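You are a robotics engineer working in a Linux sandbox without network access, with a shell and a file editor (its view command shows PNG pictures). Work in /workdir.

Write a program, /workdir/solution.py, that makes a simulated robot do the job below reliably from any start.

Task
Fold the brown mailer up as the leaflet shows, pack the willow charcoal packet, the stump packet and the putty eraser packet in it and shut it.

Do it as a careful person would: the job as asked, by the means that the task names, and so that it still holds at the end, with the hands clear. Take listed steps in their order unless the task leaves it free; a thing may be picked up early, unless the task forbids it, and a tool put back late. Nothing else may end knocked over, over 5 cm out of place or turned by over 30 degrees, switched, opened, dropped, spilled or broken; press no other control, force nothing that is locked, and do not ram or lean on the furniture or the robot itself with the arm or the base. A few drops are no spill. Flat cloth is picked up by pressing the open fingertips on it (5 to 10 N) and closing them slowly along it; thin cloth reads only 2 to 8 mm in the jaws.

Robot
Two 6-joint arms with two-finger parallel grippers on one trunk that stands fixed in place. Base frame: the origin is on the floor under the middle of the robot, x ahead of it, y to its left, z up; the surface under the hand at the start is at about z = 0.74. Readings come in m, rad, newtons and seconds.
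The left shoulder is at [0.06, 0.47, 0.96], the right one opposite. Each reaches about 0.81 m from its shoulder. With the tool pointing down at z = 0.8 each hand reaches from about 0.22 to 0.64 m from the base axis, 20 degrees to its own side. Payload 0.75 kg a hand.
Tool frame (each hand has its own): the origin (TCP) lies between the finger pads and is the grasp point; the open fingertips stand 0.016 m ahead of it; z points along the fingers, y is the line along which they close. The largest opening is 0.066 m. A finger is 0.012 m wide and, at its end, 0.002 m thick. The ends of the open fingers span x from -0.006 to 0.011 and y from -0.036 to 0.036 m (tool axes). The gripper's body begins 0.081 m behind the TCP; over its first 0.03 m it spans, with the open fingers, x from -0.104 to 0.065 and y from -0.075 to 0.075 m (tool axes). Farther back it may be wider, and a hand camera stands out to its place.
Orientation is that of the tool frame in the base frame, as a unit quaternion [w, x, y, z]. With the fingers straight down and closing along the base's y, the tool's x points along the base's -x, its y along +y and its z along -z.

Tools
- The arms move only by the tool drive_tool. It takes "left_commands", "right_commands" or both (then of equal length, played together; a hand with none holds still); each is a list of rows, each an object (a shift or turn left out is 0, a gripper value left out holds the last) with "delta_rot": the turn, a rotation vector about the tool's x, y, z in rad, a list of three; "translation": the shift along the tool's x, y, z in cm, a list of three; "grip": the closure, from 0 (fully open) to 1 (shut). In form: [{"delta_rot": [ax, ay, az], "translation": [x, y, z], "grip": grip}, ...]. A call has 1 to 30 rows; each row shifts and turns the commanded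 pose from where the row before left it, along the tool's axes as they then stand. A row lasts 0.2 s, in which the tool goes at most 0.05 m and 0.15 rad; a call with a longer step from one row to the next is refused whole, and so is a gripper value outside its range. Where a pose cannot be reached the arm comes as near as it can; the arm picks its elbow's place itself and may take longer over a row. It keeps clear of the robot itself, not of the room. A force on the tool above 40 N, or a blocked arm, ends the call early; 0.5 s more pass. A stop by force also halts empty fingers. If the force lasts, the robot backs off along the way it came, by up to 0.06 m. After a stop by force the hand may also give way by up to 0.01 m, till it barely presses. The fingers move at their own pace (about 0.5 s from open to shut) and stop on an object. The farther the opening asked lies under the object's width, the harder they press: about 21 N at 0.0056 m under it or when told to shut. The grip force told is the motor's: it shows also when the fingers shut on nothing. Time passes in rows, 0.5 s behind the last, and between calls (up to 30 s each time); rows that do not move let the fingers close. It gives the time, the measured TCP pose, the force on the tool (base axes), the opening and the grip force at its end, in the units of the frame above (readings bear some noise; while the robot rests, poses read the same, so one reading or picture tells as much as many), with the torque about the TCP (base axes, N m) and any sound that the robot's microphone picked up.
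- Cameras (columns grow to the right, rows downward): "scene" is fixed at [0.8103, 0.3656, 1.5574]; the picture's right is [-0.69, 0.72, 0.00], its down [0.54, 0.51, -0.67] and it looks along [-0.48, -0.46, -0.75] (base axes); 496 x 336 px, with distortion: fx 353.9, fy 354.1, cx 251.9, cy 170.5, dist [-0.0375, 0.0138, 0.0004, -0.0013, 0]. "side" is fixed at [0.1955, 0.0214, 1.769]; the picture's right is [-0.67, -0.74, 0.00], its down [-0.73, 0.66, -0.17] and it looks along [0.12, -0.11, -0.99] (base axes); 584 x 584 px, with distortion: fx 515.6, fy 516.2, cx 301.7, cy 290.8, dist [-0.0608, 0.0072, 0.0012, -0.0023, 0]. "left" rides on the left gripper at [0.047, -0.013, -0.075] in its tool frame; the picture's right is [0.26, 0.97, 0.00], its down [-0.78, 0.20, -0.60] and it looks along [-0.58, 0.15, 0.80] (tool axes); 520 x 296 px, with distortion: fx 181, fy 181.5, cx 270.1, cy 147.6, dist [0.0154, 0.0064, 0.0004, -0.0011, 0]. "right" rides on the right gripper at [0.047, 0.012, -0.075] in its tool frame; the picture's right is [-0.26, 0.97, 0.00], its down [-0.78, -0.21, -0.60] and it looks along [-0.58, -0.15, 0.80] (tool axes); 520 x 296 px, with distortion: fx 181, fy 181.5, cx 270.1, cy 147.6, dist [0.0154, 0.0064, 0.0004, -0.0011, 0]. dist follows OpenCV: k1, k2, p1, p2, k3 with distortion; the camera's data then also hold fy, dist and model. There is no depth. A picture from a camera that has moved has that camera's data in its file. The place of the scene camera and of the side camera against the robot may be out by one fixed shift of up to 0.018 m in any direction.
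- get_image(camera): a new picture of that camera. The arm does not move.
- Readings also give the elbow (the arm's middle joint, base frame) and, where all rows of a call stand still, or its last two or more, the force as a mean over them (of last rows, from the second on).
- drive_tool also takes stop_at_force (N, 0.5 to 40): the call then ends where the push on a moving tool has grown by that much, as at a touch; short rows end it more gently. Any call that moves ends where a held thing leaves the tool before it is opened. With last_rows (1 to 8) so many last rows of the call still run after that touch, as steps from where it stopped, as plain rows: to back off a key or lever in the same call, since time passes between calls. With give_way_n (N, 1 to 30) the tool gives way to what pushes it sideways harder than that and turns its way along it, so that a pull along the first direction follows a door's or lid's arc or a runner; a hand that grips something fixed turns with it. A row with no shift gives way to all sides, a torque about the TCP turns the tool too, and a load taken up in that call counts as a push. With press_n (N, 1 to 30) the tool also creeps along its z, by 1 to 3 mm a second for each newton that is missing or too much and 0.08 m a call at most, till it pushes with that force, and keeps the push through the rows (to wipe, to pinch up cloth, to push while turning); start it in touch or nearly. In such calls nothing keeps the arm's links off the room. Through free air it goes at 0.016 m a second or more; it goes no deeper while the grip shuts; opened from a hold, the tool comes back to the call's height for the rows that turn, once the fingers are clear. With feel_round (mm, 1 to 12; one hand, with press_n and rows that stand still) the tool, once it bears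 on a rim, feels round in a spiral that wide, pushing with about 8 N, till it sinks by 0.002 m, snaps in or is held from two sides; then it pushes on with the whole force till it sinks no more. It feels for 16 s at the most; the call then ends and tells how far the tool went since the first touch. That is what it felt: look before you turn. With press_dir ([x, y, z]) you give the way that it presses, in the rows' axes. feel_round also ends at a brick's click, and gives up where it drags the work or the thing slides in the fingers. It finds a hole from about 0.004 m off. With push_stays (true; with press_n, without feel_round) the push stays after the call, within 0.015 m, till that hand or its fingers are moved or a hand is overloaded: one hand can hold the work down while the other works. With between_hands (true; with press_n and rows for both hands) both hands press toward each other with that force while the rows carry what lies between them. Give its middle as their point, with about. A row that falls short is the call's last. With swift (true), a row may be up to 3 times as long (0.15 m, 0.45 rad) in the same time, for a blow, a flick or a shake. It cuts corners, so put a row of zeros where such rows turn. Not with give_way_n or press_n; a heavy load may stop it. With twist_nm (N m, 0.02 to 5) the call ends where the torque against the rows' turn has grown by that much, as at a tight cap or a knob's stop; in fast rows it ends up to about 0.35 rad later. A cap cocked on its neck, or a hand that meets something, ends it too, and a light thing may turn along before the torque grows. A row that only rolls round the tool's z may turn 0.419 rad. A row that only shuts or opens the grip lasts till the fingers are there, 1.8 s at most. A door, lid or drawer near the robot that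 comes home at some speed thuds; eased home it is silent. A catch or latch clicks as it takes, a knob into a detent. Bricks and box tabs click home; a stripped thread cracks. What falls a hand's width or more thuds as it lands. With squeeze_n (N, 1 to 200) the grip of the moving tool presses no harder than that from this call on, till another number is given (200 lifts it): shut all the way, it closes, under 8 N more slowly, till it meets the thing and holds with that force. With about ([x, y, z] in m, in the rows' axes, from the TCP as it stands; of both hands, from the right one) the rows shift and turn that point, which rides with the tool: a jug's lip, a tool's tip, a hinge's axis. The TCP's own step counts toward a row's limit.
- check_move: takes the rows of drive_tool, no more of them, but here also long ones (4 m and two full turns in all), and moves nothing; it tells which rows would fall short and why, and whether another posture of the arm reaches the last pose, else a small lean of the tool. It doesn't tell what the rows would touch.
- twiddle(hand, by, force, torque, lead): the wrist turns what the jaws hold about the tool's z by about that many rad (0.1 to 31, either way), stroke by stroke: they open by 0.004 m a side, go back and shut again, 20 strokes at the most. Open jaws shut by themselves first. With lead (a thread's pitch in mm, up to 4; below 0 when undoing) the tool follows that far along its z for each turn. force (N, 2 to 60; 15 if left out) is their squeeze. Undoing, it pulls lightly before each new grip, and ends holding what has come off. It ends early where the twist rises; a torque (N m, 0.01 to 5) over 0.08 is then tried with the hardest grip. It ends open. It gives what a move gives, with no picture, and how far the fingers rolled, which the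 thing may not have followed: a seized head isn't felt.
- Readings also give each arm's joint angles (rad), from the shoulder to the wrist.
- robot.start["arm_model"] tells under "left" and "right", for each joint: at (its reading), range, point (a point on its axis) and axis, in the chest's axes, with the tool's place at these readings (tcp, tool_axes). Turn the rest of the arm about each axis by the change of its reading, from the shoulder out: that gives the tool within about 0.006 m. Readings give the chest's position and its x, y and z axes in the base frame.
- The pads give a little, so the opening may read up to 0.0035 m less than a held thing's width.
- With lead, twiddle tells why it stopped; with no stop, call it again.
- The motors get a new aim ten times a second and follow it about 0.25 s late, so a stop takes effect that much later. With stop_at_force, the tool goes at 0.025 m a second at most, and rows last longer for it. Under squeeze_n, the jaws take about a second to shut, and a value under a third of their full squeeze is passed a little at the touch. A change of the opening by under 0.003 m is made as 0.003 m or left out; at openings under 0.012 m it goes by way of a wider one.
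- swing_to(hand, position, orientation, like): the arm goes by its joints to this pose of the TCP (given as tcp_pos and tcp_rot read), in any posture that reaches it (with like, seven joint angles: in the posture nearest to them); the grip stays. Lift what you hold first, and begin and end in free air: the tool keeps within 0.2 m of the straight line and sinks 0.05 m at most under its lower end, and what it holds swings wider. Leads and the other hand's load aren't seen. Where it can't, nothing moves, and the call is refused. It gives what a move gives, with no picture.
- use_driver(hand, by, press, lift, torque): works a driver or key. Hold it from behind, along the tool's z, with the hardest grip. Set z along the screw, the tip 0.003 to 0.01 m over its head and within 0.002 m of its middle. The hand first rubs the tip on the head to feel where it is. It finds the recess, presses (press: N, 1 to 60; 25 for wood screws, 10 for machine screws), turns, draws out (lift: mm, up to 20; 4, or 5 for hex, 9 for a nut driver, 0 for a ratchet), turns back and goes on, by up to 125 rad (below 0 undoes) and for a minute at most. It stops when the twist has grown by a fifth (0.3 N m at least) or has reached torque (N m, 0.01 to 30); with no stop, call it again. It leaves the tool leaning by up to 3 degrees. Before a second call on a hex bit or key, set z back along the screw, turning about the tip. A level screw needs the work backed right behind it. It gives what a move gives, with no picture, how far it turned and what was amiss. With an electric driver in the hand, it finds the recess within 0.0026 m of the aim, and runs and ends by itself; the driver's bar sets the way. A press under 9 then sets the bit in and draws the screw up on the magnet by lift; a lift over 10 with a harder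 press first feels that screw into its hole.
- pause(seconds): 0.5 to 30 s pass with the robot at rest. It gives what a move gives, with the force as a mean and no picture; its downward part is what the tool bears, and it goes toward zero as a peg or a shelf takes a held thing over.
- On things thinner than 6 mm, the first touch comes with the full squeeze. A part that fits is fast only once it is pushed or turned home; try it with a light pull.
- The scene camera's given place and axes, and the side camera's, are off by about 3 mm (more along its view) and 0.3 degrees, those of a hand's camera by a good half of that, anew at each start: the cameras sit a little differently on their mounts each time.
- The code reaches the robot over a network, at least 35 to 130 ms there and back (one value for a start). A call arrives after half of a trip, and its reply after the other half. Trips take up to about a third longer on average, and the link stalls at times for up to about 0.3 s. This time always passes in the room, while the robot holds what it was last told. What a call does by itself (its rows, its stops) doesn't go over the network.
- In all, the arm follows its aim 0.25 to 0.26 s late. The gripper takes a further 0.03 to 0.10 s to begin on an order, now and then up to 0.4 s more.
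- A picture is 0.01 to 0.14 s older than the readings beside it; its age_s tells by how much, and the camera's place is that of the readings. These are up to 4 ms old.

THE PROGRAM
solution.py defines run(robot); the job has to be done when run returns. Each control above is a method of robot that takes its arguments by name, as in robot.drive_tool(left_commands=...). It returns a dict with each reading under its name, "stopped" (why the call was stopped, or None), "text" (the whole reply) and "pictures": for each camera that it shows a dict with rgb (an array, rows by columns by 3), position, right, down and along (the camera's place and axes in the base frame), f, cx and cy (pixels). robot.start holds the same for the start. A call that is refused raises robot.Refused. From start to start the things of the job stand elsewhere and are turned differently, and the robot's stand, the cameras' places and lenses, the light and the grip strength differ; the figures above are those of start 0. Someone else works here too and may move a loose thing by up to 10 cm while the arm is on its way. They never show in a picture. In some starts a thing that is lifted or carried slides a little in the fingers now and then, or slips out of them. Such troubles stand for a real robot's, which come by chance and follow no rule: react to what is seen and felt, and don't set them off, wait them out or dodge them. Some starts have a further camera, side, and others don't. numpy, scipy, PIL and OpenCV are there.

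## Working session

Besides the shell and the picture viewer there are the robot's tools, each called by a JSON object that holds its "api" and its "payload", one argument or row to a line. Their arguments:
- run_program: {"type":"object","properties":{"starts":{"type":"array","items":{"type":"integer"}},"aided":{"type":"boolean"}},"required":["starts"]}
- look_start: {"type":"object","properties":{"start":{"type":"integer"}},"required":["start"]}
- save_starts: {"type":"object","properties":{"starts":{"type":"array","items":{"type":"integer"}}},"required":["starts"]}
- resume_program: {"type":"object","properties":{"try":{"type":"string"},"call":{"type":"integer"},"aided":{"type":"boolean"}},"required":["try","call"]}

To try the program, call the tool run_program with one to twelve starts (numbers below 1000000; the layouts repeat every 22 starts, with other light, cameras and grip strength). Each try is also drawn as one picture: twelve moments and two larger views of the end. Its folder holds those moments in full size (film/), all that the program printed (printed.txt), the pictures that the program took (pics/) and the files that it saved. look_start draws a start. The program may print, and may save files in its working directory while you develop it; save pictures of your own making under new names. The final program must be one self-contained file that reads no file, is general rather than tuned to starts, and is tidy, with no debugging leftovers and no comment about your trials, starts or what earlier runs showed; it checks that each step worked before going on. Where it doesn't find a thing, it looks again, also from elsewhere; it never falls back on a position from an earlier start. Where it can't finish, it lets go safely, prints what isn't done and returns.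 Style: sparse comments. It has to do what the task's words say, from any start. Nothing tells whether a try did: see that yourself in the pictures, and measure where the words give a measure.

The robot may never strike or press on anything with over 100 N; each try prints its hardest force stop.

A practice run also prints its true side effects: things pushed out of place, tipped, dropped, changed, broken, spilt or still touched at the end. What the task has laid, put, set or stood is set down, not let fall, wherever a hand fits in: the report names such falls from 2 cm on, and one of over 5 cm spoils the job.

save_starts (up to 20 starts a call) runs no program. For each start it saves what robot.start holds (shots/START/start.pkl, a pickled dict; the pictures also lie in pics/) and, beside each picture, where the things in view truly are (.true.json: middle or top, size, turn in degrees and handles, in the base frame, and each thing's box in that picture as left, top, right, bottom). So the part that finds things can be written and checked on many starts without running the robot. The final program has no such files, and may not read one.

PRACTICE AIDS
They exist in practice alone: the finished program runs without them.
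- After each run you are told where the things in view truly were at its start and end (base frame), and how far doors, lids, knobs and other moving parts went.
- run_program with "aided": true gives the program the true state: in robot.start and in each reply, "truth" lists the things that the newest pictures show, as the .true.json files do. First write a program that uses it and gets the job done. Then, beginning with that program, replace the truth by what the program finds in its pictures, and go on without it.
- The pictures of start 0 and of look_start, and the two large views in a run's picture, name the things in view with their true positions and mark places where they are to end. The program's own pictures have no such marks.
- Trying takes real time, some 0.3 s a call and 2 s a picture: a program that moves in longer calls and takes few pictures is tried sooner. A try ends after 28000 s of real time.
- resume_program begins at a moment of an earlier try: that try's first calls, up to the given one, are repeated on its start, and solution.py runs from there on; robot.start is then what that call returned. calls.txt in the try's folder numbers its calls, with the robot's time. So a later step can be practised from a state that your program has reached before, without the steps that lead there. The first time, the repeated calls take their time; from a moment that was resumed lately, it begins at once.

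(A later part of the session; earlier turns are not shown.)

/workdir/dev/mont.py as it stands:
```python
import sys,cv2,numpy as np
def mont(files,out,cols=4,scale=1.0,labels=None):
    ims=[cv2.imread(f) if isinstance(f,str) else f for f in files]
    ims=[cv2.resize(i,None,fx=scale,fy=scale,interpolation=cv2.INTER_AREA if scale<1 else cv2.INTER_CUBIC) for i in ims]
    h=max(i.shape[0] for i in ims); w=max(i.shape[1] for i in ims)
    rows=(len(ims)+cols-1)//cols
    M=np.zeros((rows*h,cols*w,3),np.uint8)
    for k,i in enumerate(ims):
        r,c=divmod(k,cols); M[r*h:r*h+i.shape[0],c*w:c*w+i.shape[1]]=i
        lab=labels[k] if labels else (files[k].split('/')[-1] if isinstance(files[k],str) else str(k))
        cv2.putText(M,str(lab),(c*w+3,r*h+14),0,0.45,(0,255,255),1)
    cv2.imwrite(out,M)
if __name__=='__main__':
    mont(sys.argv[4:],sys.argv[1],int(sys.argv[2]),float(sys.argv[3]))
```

```bash
cd /workdir; cat > dev/truth.py <<'E'
import json,glob,pickle,numpy as np
def truth(i):
    T={}
    for f in glob.glob(f'/workdir/shots/{i}/pics/*.true.json'):
        for t in json.load(open(f))['things']: T[t['name']]=t
    return T
def start(i): return pickle.load(open(f'/workdir/shots/{i}/start.pkl','rb'))
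E
python3 - <<'E'
import sys; sys.path.insert(0,'dev')
from truth import *
names=set()
for i in range(40):
    T=truth(i); s=start(i); names|=set(T)
    m=T['brown mailer']
    print(i,m['centre'],m['size'],m['yaw'],'|',[(T[n]['centre'][:2],T[n]['yaw']) for n in T if n.startswith('stump')],s['chest position'],list(s['pictures']), s['pictures']['scene']['position'], s['pictures']['scene']['f'])
print(sorted(names))
for i in range(22):
    T=truth(i); print(i,[(n[:5],T[n]['size'],T[n]['foot_top_z']) for n in T if 'packet' in n])
E
```

```text
0 [0.308, 0.128, 0.741] [0.176, 0.103, 0.003] -89.0 | [([0.37, -0.278], -179.0)] [0.0003, -0.0, 0.96] ['scene', 'right', 'left', 'side'] [0.8103 0.3656 1.5574] 353.9
1 [0.321, 0.181, 0.741] [0.176, 0.103, 0.003] -93.0 | [([0.512, -0.15], 99.0)] [-0.0001, 0.0, 0.96] ['scene', 'right', 'left', 'side'] [-0.2621 -0.6775  2.1632] 434.7
2 [0.344, 0.077, 0.741] [0.176, 0.103, 0.003] -51.0 | [([0.379, -0.287], -89.0)] [-0.0, 0.0, 0.9599] ['scene', 'right', 'left', 'side'] [ 0.074 -0.72   1.324] 433.2
3 [0.35, 0.108, 0.741] [0.176, 0.103, 0.003] -90.0 | [([0.426, -0.297], 31.0)] [-0.0002, 0.0001, 0.96] ['scene', 'right', 'left', 'side'] [ 0.1401 -0.7028  1.3728] 434.7
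4 [0.397, 0.272, 0.741] [0.176, 0.103, 0.003] -61.0 | [([0.434, -0.19], -102.0)] [0.0, -0.0001, 0.9599] ['scene', 'right', 'left', 'side'] [0.1355 0.8197 1.3609] 352.0
5 [0.404, 0.217, 0.741] [0.176, 0.103, 0.003] -92.0 | [([0.379, -0.21], 8.0)] [-0.0, 0.0002, 0.96] ['scene', 'right', 'left', 'side'] [ 0.3606 -0.6817  1.4558] 388.6
6 [0.311, 0.045, 0.741] [0.176, 0.103, 0.003] -90.0 | [([0.464, -0.323], -151.0)] [-0.0, -0.0, 0.96] ['scene', 'right', 'left', 'side'] [ 0.1753 -0.7775  1.4216] 434.7
7 [0.399, 0.201, 0.741] [0.176, 0.103, 0.003] -68.0 | [([0.429, -0.262], 97.0)] [0.0001, -0.0001, 0.96] ['scene', 'right', 'left', 'side'] [ 0.1316 -1.0342  1.5427] 434.7
8 [0.353, 0.026, 0.741] [0.176, 0.103, 0.003] -128.0 | [([0.419, -0.303], 94.0)] [0.0001, 0.0, 0.96] ['scene', 'right', 'left', 'side'] [0.6256 0.5013 1.4246] 341.1
9 [0.35, 0.115, 0.741] [0.176, 0.103, 0.003] -91.0 | [([0.472, -0.266], 128.0)] [-0.0001, -0.0001, 0.9602] ['scene', 'right', 'left', 'side'] [0.1371 0.6466 1.3612] 327.6
10 [0.347, 0.24, 0.741] [0.176, 0.103, 0.003] -87.0 | [([0.501, -0.151], -18.0)] [0.0001, 0.0001, 0.96] ['scene', 'right', 'left', 'side'] [ 0.3732 -0.5655  1.4441] 365.6
11 [0.404, 0.123, 0.741] [0.176, 0.103, 0.003] -85.0 | [([0.425, -0.329], -137.0)] [-0.0, 0.0, 0.96] ['scene', 'right', 'left', 'side'] [0.116  0.6362 1.8826] 434.7
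12 [0.353, 0.142, 0.741] [0.176, 0.103, 0.003] -91.0 | [([0.372, -0.26], 25.0)] [-0.0, 0.0, 0.96] ['scene', 'right', 'left', 'side'] [ 0.0992 -0.4197  1.5909] 367.6
13 [0.403, 0.254, 0.741] [0.176, 0.103, 0.003] -87.0 | [([0.498, -0.146], -165.0)] [-0.0002, -0.0001, 0.9601] ['scene', 'right', 'left', 'side'] [-0.0417 -0.507   1.8294] 434.7
14 [0.346, 0.265, 0.741] [0.176, 0.103, 0.003] -97.0 | [([0.494, -0.134], -81.0)] [-0.0001, 0.0002, 0.96] ['scene', 'right', 'left', 'side'] [0.1709 0.7262 1.5136] 312.3
15 [0.351, 0.236, 0.741] [0.176, 0.103, 0.003] -123.0 | [([0.487, -0.223], -175.0)] [0.0, 0.0001, 0.9602] ['scene', 'right', 'left', 'side'] [-0.1914  0.8186  2.2252] 434.7
16 [0.32, 0.079, 0.741] [0.176, 0.103, 0.003] -100.0 | [([0.444, -0.327], 171.0)] [-0.0, 0.0001, 0.96] ['scene', 'right', 'left', 'side'] [ 0.0187 -0.7584  1.8477] 434.7
17 [0.358, 0.082, 0.741] [0.176, 0.103, 0.003] -81.0 | [([0.464, -0.33], -31.0)] [-0.0001, -0.0002, 0.9599] ['scene', 'right', 'left', 'side'] [ 0.1295 -0.4968  1.6084] 393.7
18 [0.331, 0.278, 0.741] [0.176, 0.103, 0.003] -97.0 | [([0.395, -0.108], 149.0)] [-0.0002, 0.0001, 0.96] ['scene', 'right', 'left', 'side'] [-0.0159  0.779   1.3674] 385.7
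19 [0.404, 0.131, 0.741] [0.176, 0.103, 0.003] -77.0 | [([0.39, -0.261], -104.0)] [0.0001, -0.0, 0.9599] ['scene', 'right', 'left', 'side'] [-0.0975 -0.9494  2.1226] 434.7
20 [0.447, 0.237, 0.741] [0.176, 0.103, 0.003] -78.0 | [([0.479, -0.158], -148.0)] [-0.0001, -0.0, 0.9603] ['scene', 'right', 'left', 'side'] [-0.1615 -0.2502  1.3558] 423.5
21 [0.397, 0.26, 0.741] [0.176, 0.103, 0.003] -64.0 | [([0.439, -0.149], 77.0)] [0.0002, 0.0, 0.96] ['scene', 'right', 'left', 'side'] [ 0.1981 -0.5515  1.3752] 434.7
22 [0.308, 0.128, 0.741] [0.176, 0.103, 0.003] -89.0 | [([0.37, -0.278], -179.0)] [-0.0001, 0.0002, 0.96] ['scene', 'right', 'left', 'side'] [ 0.0994 -0.6792  1.9057] 434.7
23 [0.321, 0.181, 0.741] [0.176, 0.103, 0.003] -93.0 | [([0.512, -0.15], 99.0)] [-0.0, -0.0, 0.96] ['scene', 'right', 'left', 'side'] [0.2286 0.7663 1.4051] 341.5
24 [0.344, 0.077, 0.741] [0.176, 0.103, 0.003] -51.0 | [([0.379, -0.287], -89.0)] [0.0001, -0.0001, 0.96] ['scene', 'right', 'left', 'side'] [ 0.2169 -0.5198  1.601 ] 431.7
25 [0.35, 0.108, 0.741] [0.176, 0.103, 0.003] -90.0 | [([0.426, -0.297], 31.0)] [-0.0002, 0.0001, 0.9599] ['scene', 'right', 'left', 'side'] [ 0.3101 -0.7637  1.3408] 393.4
26 [0.397, 0.272, 0.741] [0.176, 0.103, 0.003] -61.0 | [([0.434, -0.19], -102.0)] [-0.0001, 0.0, 0.9601] ['scene', 'right', 'left', 'side'] [ 0.2631 -0.6243  1.3782] 403.9
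27 [0.404, 0.217, 0.741] [0.176, 0.103, 0.003] -92.0 | [([0.379, -0.21], 8.0)] [0.0001, 0.0, 0.96] ['scene', 'right', 'left', 'side'] [ 0.3978 -0.7283  1.3887] 367.4
28 [0.311, 0.045, 0.741] [0.176, 0.103, 0.003] -90.0 | [([0.464, -0.323], -151.0)] [0.0001, -0.0001, 0.96] ['scene', 'right', 'left', 'side'] [-0.0649 -0.7962  1.8223] 434.7
29 [0.399, 0.201, 0.741] [0.176, 0.103, 0.003] -68.0 | [([0.429, -0.262], 97.0)] [-0.0, 0.0001, 0.9601] ['scene', 'right', 'left', 'side'] [ 0.2462 -0.6722  1.9641] 434.7
30 [0.353, 0.026, 0.741] [0.176, 0.103, 0.003] -128.0 | [([0.419, -0.303], 94.0)] [-0.0001, 0.0, 0.96] ['scene', 'right', 'left', 'side'] [ 0.0999 -0.4887  1.5882] 384.0
31 [0.35, 0.115, 0.741] [0.176, 0.103, 0.003] -91.0 | [([0.472, -0.266], 128.0)] [-0.0001, -0.0, 0.96] ['scene', 'right', 'left', 'side'] [-0.5684 -1.2383  2.3172] 434.7
32 [0.347, 0.24, 0.741] [0.176, 0.103, 0.003] -87.0 | [([0.501, -0.151], -18.0)] [0.0001, 0.0, 0.9601] ['scene', 'right', 'left', 'side'] [0.0392 0.7406 1.3483] 368.9
33 [0.404, 0.123, 0.741] [0.176, 0.103, 0.003] -85.0 | [([0.425, -0.329], -137.0)] [-0.0001, 0.0002, 0.96] ['scene', 'right', 'left', 'side'] [0.559  0.5991 1.5074] 312.2
34 [0.353, 0.142, 0.741] [0.176, 0.103, 0.003] -91.0 | [([0.372, -0.26], 25.0)] [0.0002, -0.0001, 0.96] ['scene', 'right', 'left', 'side'] [-0.1579  0.7996  1.6175] 434.7
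35 [0.404, 0.253, 0.741] [0.176, 0.103, 0.003] -87.0 | [([0.498, -0.146], -165.0)] [-0.0, 0.0001, 0.9601] ['scene', 'right', 'left', 'side'] [0.1442 0.7587 1.4294] 358.0
36 [0.346, 0.265, 0.741] [0.176, 0.103, 0.003] -97.0 | [([0.494, -0.134], -81.0)] [-0.0, -0.0, 0.96] ['scene', 'right', 'left', 'side'] [0.0366 0.8016 1.3506] 390.1
37 [0.351, 0.236, 0.741] [0.176, 0.103, 0.003] -123.0 | [([0.487, -0.223], -175.0)] [-0.0001, -0.0001, 0.9599] ['scene', 'right', 'left', 'side'] [ 0.2825 -0.6991  1.347 ] 386.9
38 [0.32, 0.079, 0.741] [0.176, 0.103, 0.003] -100.0 | [([0.444, -0.327], 171.0)] [0.0002, -0.0001, 0.96] ['scene', 'right', 'left', 'side'] [ 0.0119 -0.4607  1.5976] 434.7
39 [0.358, 0.082, 0.741] [0.176, 0.103, 0.003] -81.0 | [([0.464, -0.33], -31.0)] [0.0001, 0.0001, 0.96] ['scene', 'right', 'left', 'side'] [-0.1846 -0.8052  2.2196] 434.7
['brown mailer', 'brown mailer back wall', 'brown mailer front wall', 'brown mailer inside', 'brown mailer left back ear', 'brown mailer left front ear', 'brown mailer left inner wall', 'brown mailer left lid wing', 'brown mailer left outer wall', 'brown mailer left wall top', 'brown mailer lid', 'brown mailer right back ear', 'brown mailer right front ear', 'brown mailer right inner wall', 'brown mailer right lid wing', 'brown mailer right outer wall', 'brown mailer right wall top', 'brown mailer tuck flap', 'goods board', 'putty eraser packet', 'stump packet', 'willow charcoal packet']
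0 [('willo', [0.115, 0.04, 0.016], [0.758, 0.774]), ('stump', [0.105, 0.036, 0.016], [0.758, 0.774]), ('putty', [0.05, 0.04, 0.016], [0.758, 0.774])]
1 [('willo', [0.115, 0.04, 0.016], [0.758, 0.774]), ('stump', [0.105, 0.036, 0.016], [0.758, 0.774]), ('putty', [0.05, 0.04, 0.016], [0.758, 0.774])]
2 [('willo', [0.115, 0.04, 0.016], [0.758, 0.774]), ('stump', [0.105, 0.036, 0.016], [0.758, 0.774]), ('putty', [0.05, 0.04, 0.016], [0.758, 0.774])]
3 [('willo', [0.115, 0.04, 0.016], [0.758, 0.774]), ('stump', [0.105, 0.036, 0.016], [0.758, 0.774]), ('putty', [0.05, 0.04, 0.016], [0.758, 0.774])]
4 [('willo', [0.115, 0.04, 0.016], [0.758, 0.774]), ('stump', [0.105, 0.036, 0.016], [0.758, 0.774]), ('putty', [0.05, 0.04, 0.016], [0.758, 0.774])]
5 [('willo', [0.115, 0.04, 0.016], [0.758, 0.774]), ('stump', [0.105, 0.036, 0.016], [0.758, 0.774]), ('putty', [0.05, 0.04, 0.016], [0.758, 0.774])]
6 [('willo', [0.115, 0.04, 0.016], [0.758, 0.774]), ('stump', [0.105, 0.036, 0.016], [0.758, 0.774]), ('putty', [0.05, 0.04, 0.016], [0.758, 0.774])]
7 [('willo', [0.115, 0.04, 0.016], [0.758, 0.774]), ('stump', [0.105, 0.036, 0.016], [0.758, 0.774]), ('putty', [0.05, 0.04, 0.016], [0.758, 0.774])]
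8 [('willo', [0.115, 0.04, 0.016], [0.758, 0.774]), ('stump', [0.105, 0.036, 0.016], [0.758, 0.774]), ('putty', [0.05, 0.04, 0.016], [0.758, 0.774])]
9 [('willo', [0.115, 0.04, 0.016], [0.758, 0.774]), ('stump', [0.105, 0.036, 0.016], [0.758, 0.774]), ('putty', [0.05, 0.04, 0.016], [0.758, 0.774])]
10 [('willo', [0.115, 0.04, 0.016], [0.758, 0.774]), ('stump', [0.105, 0.036, 0.016], [0.758, 0.774]), ('putty', [0.05, 0.04, 0.016], [0.758, 0.774])]
11 [('willo', [0.115, 0.04, 0.016], [0.758, 0.774]), ('stump', [0.105, 0.036, 0.016], [0.758, 0.774]), ('putty', [0.05, 0.04, 0.016], [0.758, 0.774])]
12 [('willo', [0.115, 0.04, 0.016], [0.758, 0.774]), ('stump', [0.105, 0.036, 0.016], [0.758, 0.774]), ('putty', [0.05, 0.04, 0.016], [0.758, 0.774])]
13 [('willo', [0.115, 0.04, 0.016], [0.758, 0.774]), ('stump', [0.105, 0.036, 0.016], [0.758, 0.774]), ('putty', [0.05, 0.04, 0.016], [0.758, 0.774])]
14 [('willo', [0.115, 0.04, 0.016], [0.758, 0.774]), ('stump', [0.105, 0.036, 0.016], [0.758, 0.774]), ('putty', [0.05, 0.04, 0.016], [0.758, 0.774])]
15 [('willo', [0.115, 0.04, 0.016], [0.758, 0.774]), ('stump', [0.105, 0.036, 0.016], [0.758, 0.774]), ('putty', [0.05, 0.04, 0.016], [0.758, 0.774])]
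16 [('willo', [0.115, 0.04, 0.016], [0.758, 0.774]), ('stump', [0.105, 0.036, 0.016], [0.758, 0.774]), ('putty', [0.05, 0.04, 0.016], [0.758, 0.774])]
17 [('willo', [0.115, 0.04, 0.016], [0.758, 0.774]), ('stump', [0.105, 0.036, 0.016], [0.758, 0.774]), ('putty', [0.05, 0.04, 0.016], [0.758, 0.774])]
18 [('willo', [0.115, 0.04, 0.016], [0.758, 0.774]), ('stump', [0.105, 0.036, 0.016], [0.758, 0.774]), ('putty', [0.05, 0.04, 0.016], [0.758, 0.774])]
19 [('willo', [0.115, 0.04, 0.016], [0.758, 0.774]), ('stump', [0.105, 0.036, 0.016], [0.758, 0.774]), ('putty', [0.05, 0.04, 0.016], [0.758, 0.774])]
20 [('willo', [0.115, 0.04, 0.016], [0.758, 0.774]), ('stump', [0.105, 0.036, 0.016], [0.758, 0.774]), ('putty', [0.05, 0.04, 0.016], [0.758, 0.774])]
21 [('willo', [0.115, 0.04, 0.016], [0.758, 0.774]), ('stump', [0.105, 0.036, 0.016], [0.758, 0.774]), ('putty', [0.05, 0.04, 0.016], [0.758, 0.774])]
```

```bash
cd /workdir; python3 - <<'E'
import sys; sys.path.insert(0,'dev')
from truth import *
import collections
D=collections.defaultdict(list)
for i in range(40):
    T=truth(i); m=T['brown mailer']
    # frame: u = toward lid, v = left
    ax=None
    for n in ['brown mailer back wall','brown mailer lid']:
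        if n in T: ax=T[n]['axis']
    yaw=np.radians(m['yaw']+90)
    u=np.array([np.cos(yaw),np.sin(yaw)]); v=np.array([-u[1],u[0]])
    c=np.array(m['centre'][:2])
    f=lambda p:[(np.array(p[:2])-c)@u*1000,(np.array(p[:2])-c)@v*1000]
    for n,t in T.items():
        if 'pivot' in t:
            D[n].append(f(t['centre'])+f(t['pivot'])+(f(t['handles'][0]) if 'handles' in t else [np.nan]*2)+[np.array(t['axis'][:2])@u,np.array(t['axis'][:2])@v]+t['shut_open'])
        if n=='brown mailer inside': D[n].append(f(t['top'])+t['size'])
np.set_printoptions(precision=1,suppress=True,linewidth=200)
for n in sorted(D): print(f'{n:32s}',len(D[n]),np.mean(D[n],0))
for i in range(40):
    T=truth(i)
    if 'goods board' in T: print(i,T['goods board']); break
E
python3 - <<'E'
import sys; sys.path.insert(0,'dev')
from truth import *
for i in range(40):
    s=start(i); p=s['pictures']['side']; print(i,p['position'],p['along'],p['f'],p['rgb'].shape,s['pictures']['scene']['rgb'].shape,s['pictures']['left']['rgb'].shape,s['pictures']['left']['f'],s['left_tcp_pos'],s['right_tcp_pos'])
E
```

```text
brown mailer back wall           40 [83.2 -0.1 51.5  0.   nan  nan -0.  -1.  90.   0. ]
brown mailer front wall          39 [-82.6   0.1 -51.3   0.    nan   nan   0.    1.   90.    0. ]
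brown mailer inside              40 [4.  0.  0.1 0.1]
brown mailer left back ear       25 [ 81.6 107.5  83.8  84.9  77.8 124.4   1.    0.   90.    0. ]
brown mailer left front ear      28 [-81.5 107.7 -83.6  85.  -77.7 124.5   1.   -0.   90.    0. ]
brown mailer left inner wall     2 [  0.4 189.2   0.3 158.2   0.6 212.3   1.   -0.   90.    0. ]
brown mailer left lid wing       3 [164.4  99.9 163.   76.8 174.6 123.2   1.   -0.   90.    0. ]
brown mailer left outer wall     38 [  0.1 119.9   0.1  88.4   nan   nan   1.   -0.   90.    0. ]
brown mailer left wall top       18 [ -0.1 154.8   0.1 151.2   nan   nan   1.   -0.   90.    0. ]
brown mailer lid                 19 [164.5  -0.2 114.5  -0.1   nan   nan  -0.   -1.   90.    0. ]
brown mailer right back ear      40 [  81.5 -107.5   83.7  -84.9   77.7 -124.5   -1.     0.    90.     0. ]
brown mailer right front ear     38 [ -81.6 -107.5  -83.7  -84.8  -77.8 -124.4   -1.     0.    90.     0. ]
brown mailer right inner wall    32 [  -0.  -188.7   -0.  -158.1   -0.2 -212.2   -1.     0.    90.     0. ]
brown mailer right lid wing      15 [ 164.3 -100.3  162.8  -77.2  174.1 -123.2   -1.     0.    90.     0. ]
brown mailer right outer wall    39 [  -0.1 -120.    -0.1  -88.3    nan    nan   -1.     0.    90.     0. ]
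brown mailer right wall top      38 [  -0.  -154.8   -0.  -151.3    nan    nan   -1.     0.    90.     0. ]
brown mailer tuck flap           1 [242.3  -0.7 214.3  -0.2 262.3  -0.7  -0.   -1.   90.    0. ]
2 {'name': 'goods board', 'centre': [0.379, -0.287, 0.749], 'size': [0.14, 0.26, 0.018], 'yaw': -89.0, 'tilt': 0, 'foot_top_z': [0.74, 0.758], 'box': [2, -11, 138, 86]}
0 [0.1955 0.0214 1.769 ] [ 0.1244 -0.1119 -0.9859] 515.6 (584, 584, 3) (336, 496, 3) (296, 520, 3) 181.0 [0.3378, 0.1003, 0.9783] [0.4259, -0.2835, 1.0353]
1 [ 0.2263 -0.15    1.715 ] [ 0.1569  0.2079 -0.9655] 491.8 (584, 584, 3) (336, 496, 3) (296, 520, 3) 181.0 [0.3807, 0.1704, 0.984] [0.272, -0.0958, 1.0734]
2 [-0.1121 -0.0578  2.0313] [ 0.3806  0.016  -0.9246] 740.8 (584, 584, 3) (336, 496, 3) (296, 520, 3) 181.0 [0.2881, 0.0146, 1.0397] [0.3697, -0.2499, 0.9876]
3 [-0.0151 -0.2913  2.0128] [ 0.3228  0.1878 -0.9276] 740.8 (584, 584, 3) (336, 496, 3) (296, 520, 3) 181.0 [0.3398, 0.0926, 1.0004] [0.4157, -0.3155, 1.0698]
4 [0.3713 0.3211 1.7706] [ 0.0252 -0.2371 -0.9712] 506.1 (584, 584, 3) (336, 496, 3) (296, 520, 3) 181.0 [0.3522, 0.2246, 1.0061] [0.3255, -0.1352, 1.0084]
5 [0.5941 0.4986 2.0976] [-0.1268 -0.3701 -0.9203] 692.8 (584, 584, 3) (336, 496, 3) (296, 520, 3) 181.0 [0.3713, 0.1901, 0.9794] [0.3216, -0.1454, 1.0462]
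6 [0.1356 0.0386 1.7526] [ 0.2082 -0.183  -0.9608] 600.6 (584, 584, 3) (336, 496, 3) (296, 520, 3) 181.0 [0.2871, 0.0128, 0.9448] [0.3537, -0.3565, 1.065]
7 [0.3582 0.3106 1.8088] [-0.0081 -0.2737 -0.9618] 525.2 (584, 584, 3) (336, 496, 3) (296, 520, 3) 181.0 [0.3318, 0.1195, 0.9866] [0.304, -0.1804, 1.0718]
8 [ 0.2552 -0.4103  1.6719] [ 0.142   0.2872 -0.9473] 492.6 (584, 584, 3) (336, 496, 3) (296, 520, 3) 181.0 [0.2872, 0.0088, 0.946] [0.3962, -0.4382, 0.9871]
9 [0.2635 0.143  1.7295] [ 0.09   -0.2423 -0.966 ] 493.1 (584, 584, 3) (336, 496, 3) (296, 520, 3) 181.0 [0.2784, 0.0776, 1.0476] [0.4073, -0.2233, 1.0052]
10 [ 0.125  -0.1505  2.0586] [ 0.2005  0.1663 -0.9655] 740.8 (584, 584, 3) (336, 496, 3) (296, 520, 3) 181.0 [0.436, 0.2997, 1.0227] [0.3327, -0.1174, 1.0541]
11 [0.5074 0.1068 1.7837] [-0.1262 -0.147  -0.9811] 529.6 (584, 584, 3) (336, 496, 3) (296, 520, 3) 181.0 [0.3459, 0.0656, 1.0134] [0.4127, -0.2767, 1.0014]
12 [0.153  0.2994 2.0492] [ 0.1563 -0.2432 -0.9573] 733.2 (584, 584, 3) (336, 496, 3) (296, 520, 3) 181.0 [0.3466, 0.0602, 1.0113] [0.3424, -0.2394, 1.0707]
13 [0.3078 0.2662 1.7444] [ 0.1314 -0.2176 -0.9672] 505.2 (584, 584, 3) (336, 496, 3) (296, 520, 3) 181.0 [0.3659, 0.2011, 1.0252] [0.3369, -0.102, 1.0115]
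14 [ 0.2372 -0.0957  1.7227] [ 0.1292  0.1808 -0.975 ] 492.3 (584, 584, 3) (336, 496, 3) (296, 520, 3) 181.0 [0.3316, 0.2531, 1.0314] [0.278, -0.0751, 1.0365]
15 [0.2132 0.1086 1.771 ] [ 0.1524 -0.1391 -0.9785] 527.6 (584, 584, 3) (336, 496, 3) (296, 520, 3) 181.0 [0.2687, 0.1057, 1.0732] [0.2661, -0.1119, 1.0671]
16 [0.3387 0.2025 1.7292] [-0.0119 -0.3012 -0.9535] 516.1 (584, 584, 3) (336, 496, 3) (296, 520, 3) 181.0 [0.2879, 0.0126, 1.0481] [0.4033, -0.373, 0.9853]
17 [ 0.565  -0.1241  1.7674] [-0.1883  0.0044 -0.9821] 555.9 (584, 584, 3) (336, 496, 3) (296, 520, 3) 181.0 [0.3452, 0.0701, 1.0184] [0.3726, -0.2542, 1.0328]
18 [0.0794 0.0677 1.7377] [ 0.3056  0.0495 -0.9509] 577.5 (584, 584, 3) (336, 496, 3) (296, 520, 3) 181.0 [0.3421, 0.2397, 1.0751] [0.3505, -0.0389, 0.9832]
19 [0.4942 0.1164 1.7689] [-0.095  -0.1944 -0.9763] 540.6 (584, 584, 3) (336, 496, 3) (296, 520, 3) 181.0 [0.3419, 0.0857, 0.9951] [0.3694, -0.1939, 1.0249]
20 [0.355  0.2309 1.7624] [ 0.1312 -0.154  -0.9793] 534.2 (584, 584, 3) (336, 496, 3) (296, 520, 3) 181.0 [0.3645, 0.2021, 0.9701] [0.3934, -0.137, 0.9671]
21 [0.6092 0.1358 2.1068] [-0.1735 -0.0225 -0.9846] 740.8 (584, 584, 3) (336, 496, 3) (296, 520, 3) 181.0 [0.3608, 0.2104, 1.007] [0.2783, -0.0741, 1.0642]
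22 [0.6606 0.0834 1.7278] [-0.3411 -0.1385 -0.9297] 561.3 (584, 584, 3) (336, 496, 3) (296, 520, 3) 181.0 [0.2786, 0.0764, 1.0728] [0.4017, -0.2621, 1.0151]
23 [0.4342 0.2579 1.7448] [-0.0777 -0.2355 -0.9688] 513.0 (584, 584, 3) (336, 496, 3) (296, 520, 3) 181.0 [0.3305, 0.1232, 0.9945] [0.3269, -0.1318, 1.0265]
24 [1.4000e-03 1.2890e-01 2.0642e+00] [ 0.2876 -0.191  -0.9385] 725.1 (584, 584, 3) (336, 496, 3) (296, 520, 3) 181.0 [0.3513, 0.0312, 1.0258] [0.4172, -0.2804, 1.0002]
25 [0.5794 0.1076 1.7316] [-0.2167 -0.2226 -0.9505] 530.5 (584, 584, 3) (336, 496, 3) (296, 520, 3) 181.0 [0.3421, 0.0854, 1.0357] [0.3557, -0.2181, 1.0369]
26 [ 0.2379 -0.1208  1.7485] [ 0.1435  0.1569 -0.9771] 501.2 (584, 584, 3) (336, 496, 3) (296, 520, 3) 181.0 [0.4462, 0.2831, 1.0014] [0.2775, -0.0784, 1.0684]
27 [0.193  0.2507 1.7855] [ 0.1602 -0.2765 -0.9476] 510.0 (584, 584, 3) (336, 496, 3) (296, 520, 3) 181.0 [0.3201, 0.1493, 1.0202] [0.262, -0.1218, 1.0688]
28 [-0.0306  0.1164  2.06  ] [ 0.2945 -0.198  -0.9349] 740.8 (584, 584, 3) (336, 496, 3) (296, 520, 3) 181.0 [0.3493, 0.0433, 0.9955] [0.4453, -0.3405, 0.9962]
29 [0.5972 0.2699 2.1676] [-0.0901 -0.2101 -0.9735] 739.0 (584, 584, 3) (336, 496, 3) (296, 520, 3) 181.0 [0.2794, 0.0747, 1.0601] [0.3501, -0.2268, 0.9739]
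30 [0.4959 0.0555 1.719 ] [-0.1319 -0.2341 -0.9632] 505.5 (584, 584, 3) (336, 496, 3) (296, 520, 3) 181.0 [0.3522, 0.0017, 0.9779] [0.4032, -0.4392, 0.9944]
31 [0.3936 0.1695 1.7327] [-0.0373 -0.2305 -0.9724] 540.7 (584, 584, 3) (336, 496, 3) (296, 520, 3) 181.0 [0.3478, 0.0548, 0.971] [0.3122, -0.1653, 1.0759]
32 [ 0.2399 -0.1276  1.7207] [ 0.1692  0.2474 -0.954 ] 522.1 (584, 584, 3) (336, 496, 3) (296, 520, 3) 181.0 [0.3599, 0.2122, 1.044] [0.2665, -0.1113, 1.0731]
33 [0.3343 0.0961 1.7782] [ 0.0846 -0.1436 -0.986 ] 514.8 (584, 584, 3) (336, 496, 3) (296, 520, 3) 181.0 [0.2871, 0.0256, 1.0672] [0.3927, -0.318, 1.0622]
34 [0.4344 0.077  1.7561] [-0.1092 -0.1309 -0.9854] 521.9 (584, 584, 3) (336, 496, 3) (296, 520, 3) 181.0 [0.3442, 0.0745, 1.0268] [0.3561, -0.2183, 1.0578]
35 [ 0.0783 -0.0628  1.8945] [ 0.2649 -0.0867 -0.9604] 431.9 (584, 584, 3) (336, 496, 3) (296, 520, 3) 181.0 [0.4156, 0.2795, 1.0372] [0.3526, -0.6841, 1.0233]
36 [0.4591 0.3531 1.7453] [-0.1034 -0.2696 -0.9574] 531.6 (584, 584, 3) (336, 496, 3) (296, 520, 3) 181.0 [0.3565, 0.217, 1.0518] [0.3417, -0.0825, 0.9742]
37 [0.636  0.1939 1.7465] [-0.2792 -0.2189 -0.935 ] 568.6 (584, 584, 3) (336, 496, 3) (296, 520, 3) 181.0 [0.3142, 0.1619, 1.0671] [0.2692, -0.1029, 1.0668]
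38 [ 0.2294 -0.1052  2.1161] [ 0.1069  0.0312 -0.9938] 740.8 (584, 584, 3) (336, 496, 3) (296, 520, 3) 181.0 [0.352, 0.0134, 0.9822] [0.4289, -0.3869, 0.9911]
39 [0.3093 0.0352 1.7705] [ 0.0426 -0.2082 -0.9771] 444.0 (584, 584, 3) (336, 496, 3) (296, 520, 3) 181.0 [0.2886, 0.0053, 1.0688] [0.3938, -0.3869, 1.0706]
```

```bash
cd /workdir; python3 - <<'E'
import sys; sys.path.insert(0,'dev')
from mont import mont
import cv2
mont([f'shots/{i}/pics/000_side.png' for i in range(1,13)],'v/a.png',4,0.7,list(range(1,13)))
im=cv2.imread('shots/3/pics/000_scene.png')[:200,260:]; cv2.imwrite('v/c.png',cv2.resize(im,None,fx=5,fy=5,interpolation=cv2.INTER_CUBIC))
E
```

```text
(no output)
```

View /workdir/v/a.png

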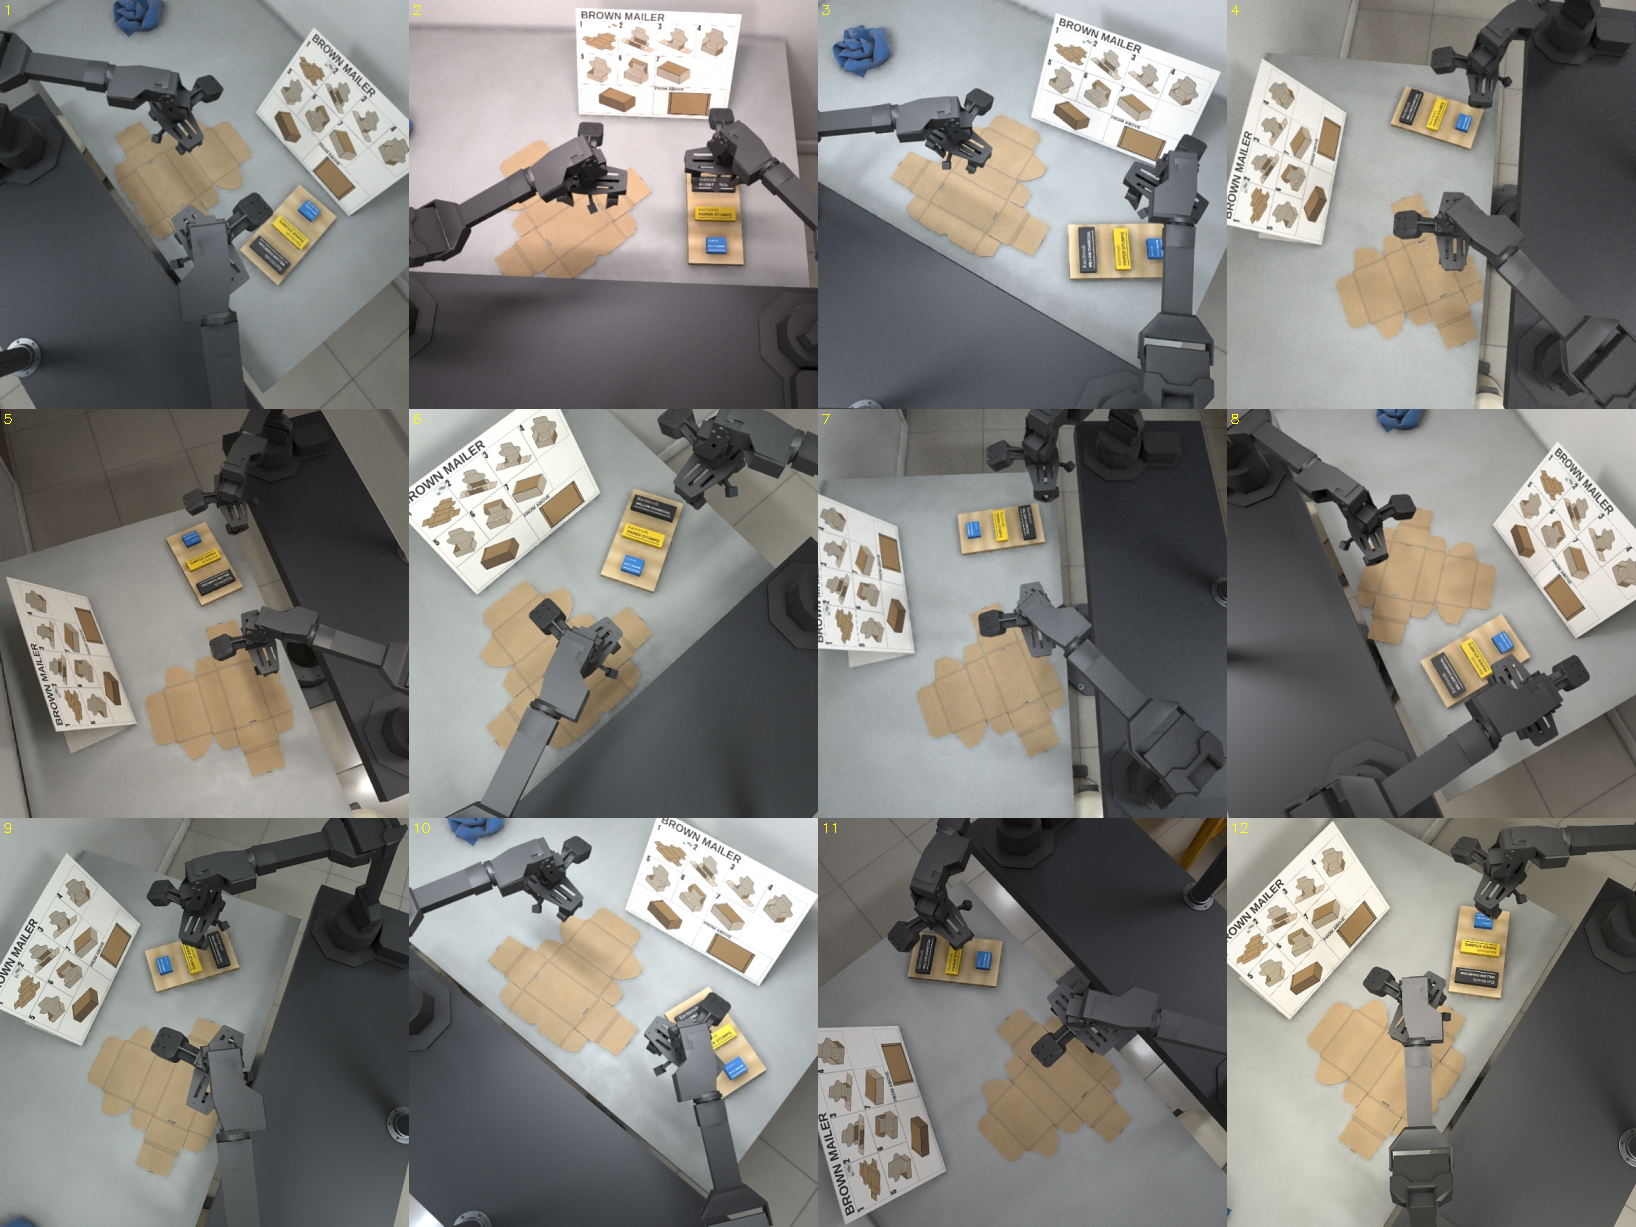

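```bash
cd /workdir; cat > solution.py <<'E'
import numpy as np, os, json
from scipy.spatial.transform import Rotation as Rot
def R_of(q): return Rot.from_quat([q[1],q[2],q[3],q[0]]).as_matrix()
def run(robot):
    print(os.getcwd(), os.listdir('.'))
    r=robot.start
    print([t['name'] for t in r['truth']] if isinstance(r['truth'],list) else r['truth'].keys())
    cmd={h:(np.array(r[h+'_tcp_pos']),R_of(r[h+'_tcp_rot'])) for h in ('left','right')}
    def go(h,p,R,grip=None,step=0.03):
        p0,R0=cmd[h]; p=np.array(p,float)
        rv=Rot.from_matrix(R0.T@R).as_rotvec()
        n=int(max(1,np.ceil(np.linalg.norm(p-p0)/step),np.ceil(np.linalg.norm(rv)/0.14)))
        rows=[];Rc=R0
        for i in range(n):
            row={'translation':(Rc.T@(p-p0)/n*100).tolist(),'delta_rot':(rv/n).tolist()}
            if grip is not None: row['grip']=grip
            rows.append(row); Rc=Rc@Rot.from_rotvec(rv/n).as_matrix()
        o=robot.drive_tool(**{h+'_commands':rows}); cmd[h]=(p,R)
        print(h,'cmd',p,'err mm',np.round((np.array(o[h+'_tcp_pos'])-p)*1000,1),'deg',np.round(np.degrees(Rot.from_matrix(R_of(o[h+'_tcp_rot'])@R.T).as_rotvec()),2),o[h+'_contact_force'],o['t'],o['stopped'],list(o['pictures']))
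        return o
    D=np.diag([-1.,1,-1])
    def ori(yaw=0,pitch=0): return Rot.from_euler('z',yaw,degrees=True).as_matrix()@Rot.from_euler('y',-pitch,degrees=True).as_matrix()@D
    o=go('left',[0.34,0.35,1.0],ori()); print(o['text']); print(o.keys())
    for k in range(3): go('left',[0.34,0.35,1.0],ori())
    go('right',[0.40,-0.45,1.05],ori())
    o=robot.get_image(camera='side'); print(o['text']); print(o.keys())
    robot.get_image(camera='scene')
    for y in (-0.25,-0.16,-0.07,0.02):
        go('right',[0.66,y,1.0],ori(0,10))
        robot.get_image(camera='right')
    for y in (0.02,-0.07,-0.16,-0.25):
        go('right',[0.61,y,0.90],ori(0,10))
        robot.get_image(camera='right')
    go('right',[0.40,-0.3,1.0],ori())
    for p in ([0.36,0.13,0.9],[0.28,0.13,0.82],[0.40,0.13,0.82],[0.52,0.13,0.82],[0.33,0.0,0.82],[0.33,0.25,0.82]):
        go('left',p,ori(0,-25))
        robot.get_image(camera='left')
    go('left',[0.36,0.25,0.9],ori(),1.0)
    robot.get_image(camera='left')
    robot.get_image(camera='scene')
    open('test.txt','w').write('x')
E
```

```text
(no output)
```

{"api": "run_program", "payload": {
  "starts": [0],
  "aided": true
}}

```text
start 0: the program ran to its end; ended at 33 s after 39 calls; force stops 0; side effects: none; picture: runs/003_start0/film.png
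truly, at the start (base frame, m): brown mailer middle [0.308, 0.128, 0.741], turned -89.0 degrees; willow charcoal packet middle [0.371, -0.363, 0.766], turned -179.0 degrees; brown mailer inside top [0.312, 0.128, 0.743], turned -89.0 degrees; stump packet middle [0.37, -0.278, 0.766], turned -179.0 degrees; putty eraser packet middle [0.369, -0.193, 0.766], turned -179.0 degrees; brown mailer back wall middle [0.391, 0.13, 0.741], turned to -0.0 degrees (shut 90.0, open 0.0); brown mailer right outer wall middle [0.311, 0.008, 0.741], turned to -0.0 degrees (shut 90.0, open 0.0); brown mailer right back ear middle [0.392, 0.022, 0.741], turned to 0.0 degrees (shut 90.0, open 0.0); brown mailer front wall middle [0.226, 0.126, 0.741], turned to 0.0 degrees (shut 90.0, open 0.0); brown mailer right wall top middle [0.311, -0.027, 0.741], turned to -0.0 degrees (shut 90.0, open 0.0); brown mailer right front ear middle [0.229, 0.019, 0.741], turned to -0.0 degrees (shut 90.0, open 0.0); brown mailer lid middle [0.473, 0.131, 0.741], turned to -0.0 degrees (shut 90.0, open 0.0); brown mailer left back ear middle [0.388, 0.237, 0.741], turned to 0.0 degrees (shut 90.0, open 0.0); brown mailer left outer wall middle [0.306, 0.248, 0.741], turned to -0.0 degrees (shut 90.0, open 0.0); brown mailer right lid wing middle [0.475, 0.031, 0.741], turned to 0.0 degrees (shut 90.0, open 0.0); brown mailer right inner wall middle [0.312, -0.061, 0.741], turned to -0.0 degrees (shut 90.0, open 0.0)
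truly, at the end (base frame, m): brown mailer middle [0.308, 0.128, 0.741], turned -89.0 degrees; willow charcoal packet middle [0.371, -0.363, 0.766], turned -179.0 degrees; brown mailer inside top [0.312, 0.128, 0.743], turned -89.0 degrees; stump packet middle [0.37, -0.278, 0.766], turned -179.0 degrees; putty eraser packet middle [0.369, -0.193, 0.766], turned -179.0 degrees; brown mailer left outer wall middle [0.306, 0.248, 0.741], turned to -0.0 degrees (shut 90.0, open 0.0); brown mailer left wall top middle [0.305, 0.283, 0.741], turned to -0.0 degrees (shut 90.0, open 0.0); brown mailer left inner wall middle [0.305, 0.317, 0.741], turned to -0.0 degrees (shut 90.0, open 0.0); brown mailer left back ear middle [0.388, 0.237, 0.741], turned to 0.0 degrees (shut 90.0, open 0.0); brown mailer left front ear middle [0.225, 0.234, 0.741], turned to -0.0 degrees (shut 90.0, open 0.0); brown mailer back wall middle [0.391, 0.13, 0.741], turned to -0.0 degrees (shut 90.0, open 0.0); brown mailer front wall middle [0.226, 0.126, 0.741], turned to 0.0 degrees (shut 90.0, open 0.0); brown mailer left lid wing middle [0.471, 0.231, 0.741], turned to 0.0 degrees (shut 90.0, open 0.0); brown mailer lid middle [0.473, 0.131, 0.741], turned to -0.0 degrees (shut 90.0, open 0.0); brown mailer right back ear middle [0.392, 0.022, 0.741], turned to 0.0 degrees (shut 90.0, open 0.0); brown mailer right outer wall middle [0.311, 0.008, 0.741], turned to -0.0 degrees (shut 90.0, open 0.0)
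truly, parts that move: brown mailer back wall turns from 90 (shut) to 0 (open) degrees: -0 at the start, -0 to -0 on the way, -0 at the end; brown mailer right outer wall turns from 90 (shut) to 0 (open) degrees: -0 at the start, -0 to -0 on the way, -0 at the end; brown mailer right back ear turns from 90 (shut) to 0 (open) degrees: 0 at the start, 0 to 0 on the way, 0 at the end; brown mailer front wall turns from 90 (shut) to 0 (open) degrees: 0 at the start, 0 to 0 on the way, 0 at the end; brown mailer right wall top turns from 90 (shut) to 0 (open) degrees: -0 at the start, -0 to -0 on the way, -0 at the end; brown mailer right front ear turns from 90 (shut) to 0 (open) degrees: -0 at the start, -0 to -0 on the way, -0 at the end; brown mailer lid turns from 90 (shut) to 0 (open) degrees: -0 at the start, -0 to -0 on the way, -0 at the end; brown mailer left back ear turns from 90 (shut) to 0 (open) degrees: 0 at the start, 0 to 0 on the way, 0 at the end
 'right_tcp_rot', 'right_contact_force', 'right_ft_torque', 'right_gripper_width', 'right_grip_force', 'right_joint angles', 'right_elbow', "left joints allow a turn about the tool's z of", 'chest position', 'chest axes', 'truth', 'pictures'])
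left cmd [0.34 0.35 1.  ] err mm [-0.3 -1.4 -0.7] deg [-0.46  0.11 -0.11] [9.4, -4.7, 0.7] 3.2 None []
left cmd [0.34 0.35 1.  ] err mm [-0.4 -1.3 -0.7] deg [-0.46  0.11 -0.11] [8.9, -3.5, 0.8] 4.0 None []
left cmd [0.34 0.35 1.  ] err mm [-0.5 -1.2 -0.7] deg [-0.46  0.23 -0.11] [7.9, -3.8, -0.2] 4.7 None []
right cmd [ 0.4  -0.45  1.05] err mm [ 1.3 -1.9 -3.8] deg [ 0.34  0.23 -0.11] [10.8, 0.5, 1.8] 6.5 None []
taken
dict_keys(['stopped', 'text', 'taken', 'truth', 'pictures'])
right cmd [ 0.66 -0.25  1.  ] err mm [-50.7 -39.8  11.3] deg [ 0.35  2.2  -0.08] [-6.4, -2.2, 0.8] 9.4 None []
right cmd [ 0.66 -0.16  1.  ] err mm [ -53.1 -119.9    9.7] deg [0.46 2.2  0.04] [-4.1, -1.8, 1.1] 10.3 None []
right cmd [ 0.66 -0.07  1.  ] err mm [ -54.  -207.5    9.3] deg [ 0.25  2.2  -0.21] [-2.6, -1.7, 1.8] 11.2 None []
right cmd [0.66 0.02 1.  ] err mm [ -55.2 -293.4    9.1] deg [ 0.35  2.2  -0.08] [-3.1, -2.2, 2.5] 12.1 None []
right cmd [0.61 0.02 0.9 ] err mm [ -56.7 -292.6    1.3] deg [-0.1   3.35 -0.12] [18.5, 7.6, -1.7] 13.7 None []
right cmd [ 0.61 -0.07  0.9 ] err mm [ -57.2 -290.9    2.5] deg [ 0.15  3.35 -0.45] [17.8, 3.7, -0.3] 15.2 None []
right cmd [ 0.61 -0.16  0.9 ] err mm [ -58.4 -291.4    2.2] deg [ 0.5   3.23 -0.42] [16.3, -0.2, -1.0] 16.5 None []
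right cmd [ 0.61 -0.25  0.9 ] err mm [ -58.3 -290.8    8.3] deg [ 0.84  2.55 -0.39] [-9.2, 1.1, -2.9] 17.8 None []
right cmd [ 0.4 -0.3  1. ] err mm [ -52.6 -291.6   12.5] deg [ 1.15  1.83 -0.23] [10.3, -3.7, 1.4] 20.0 None []
left cmd [0.36 0.13 0.9 ] err mm [-0.7  2.7  1.3] deg [-0.02 -0.18 -0.11] [-12.4, 11.1, -0.8] 22.4 None []
left cmd [0.28 0.13 0.82] err mm [ 0.6  1.3 -5.4] deg [ 0.65  0.43 -0.26] [11.0, -12.2, -5.7] 23.9 None []
left cmd [0.4  0.13 0.82] err mm [-0.1  1.4  1.4] deg [-0.29  0.07  0.3 ] [-14.2, 11.2, 1.6] 25.4 None []
left cmd [0.52 0.13 0.82] err mm [-47.6   2.6  -3.7] deg [ 0.09  0.88 -0.14] [-11.1, 6.9, 1.7] 26.7 None []
left cmd [0.33 0.   0.82] err mm [-48.1   3.   -8.7] deg [ 1.04  0.43 -0.58] [14.8, -22.8, -4.8] 29.0 None []
left cmd [0.33 0.25 0.82] err mm [-44.6  -1.   -2.5] deg [-0.09  0.54  0.14] [10.5, -7.6, -5.9] 31.4 None []
left cmd [0.36 0.25 0.9 ] err mm [-44.3   1.2  -1.4] deg [0.   0.57 0.11] [9.6, -7.5, -0.8] 33.0 None []
```

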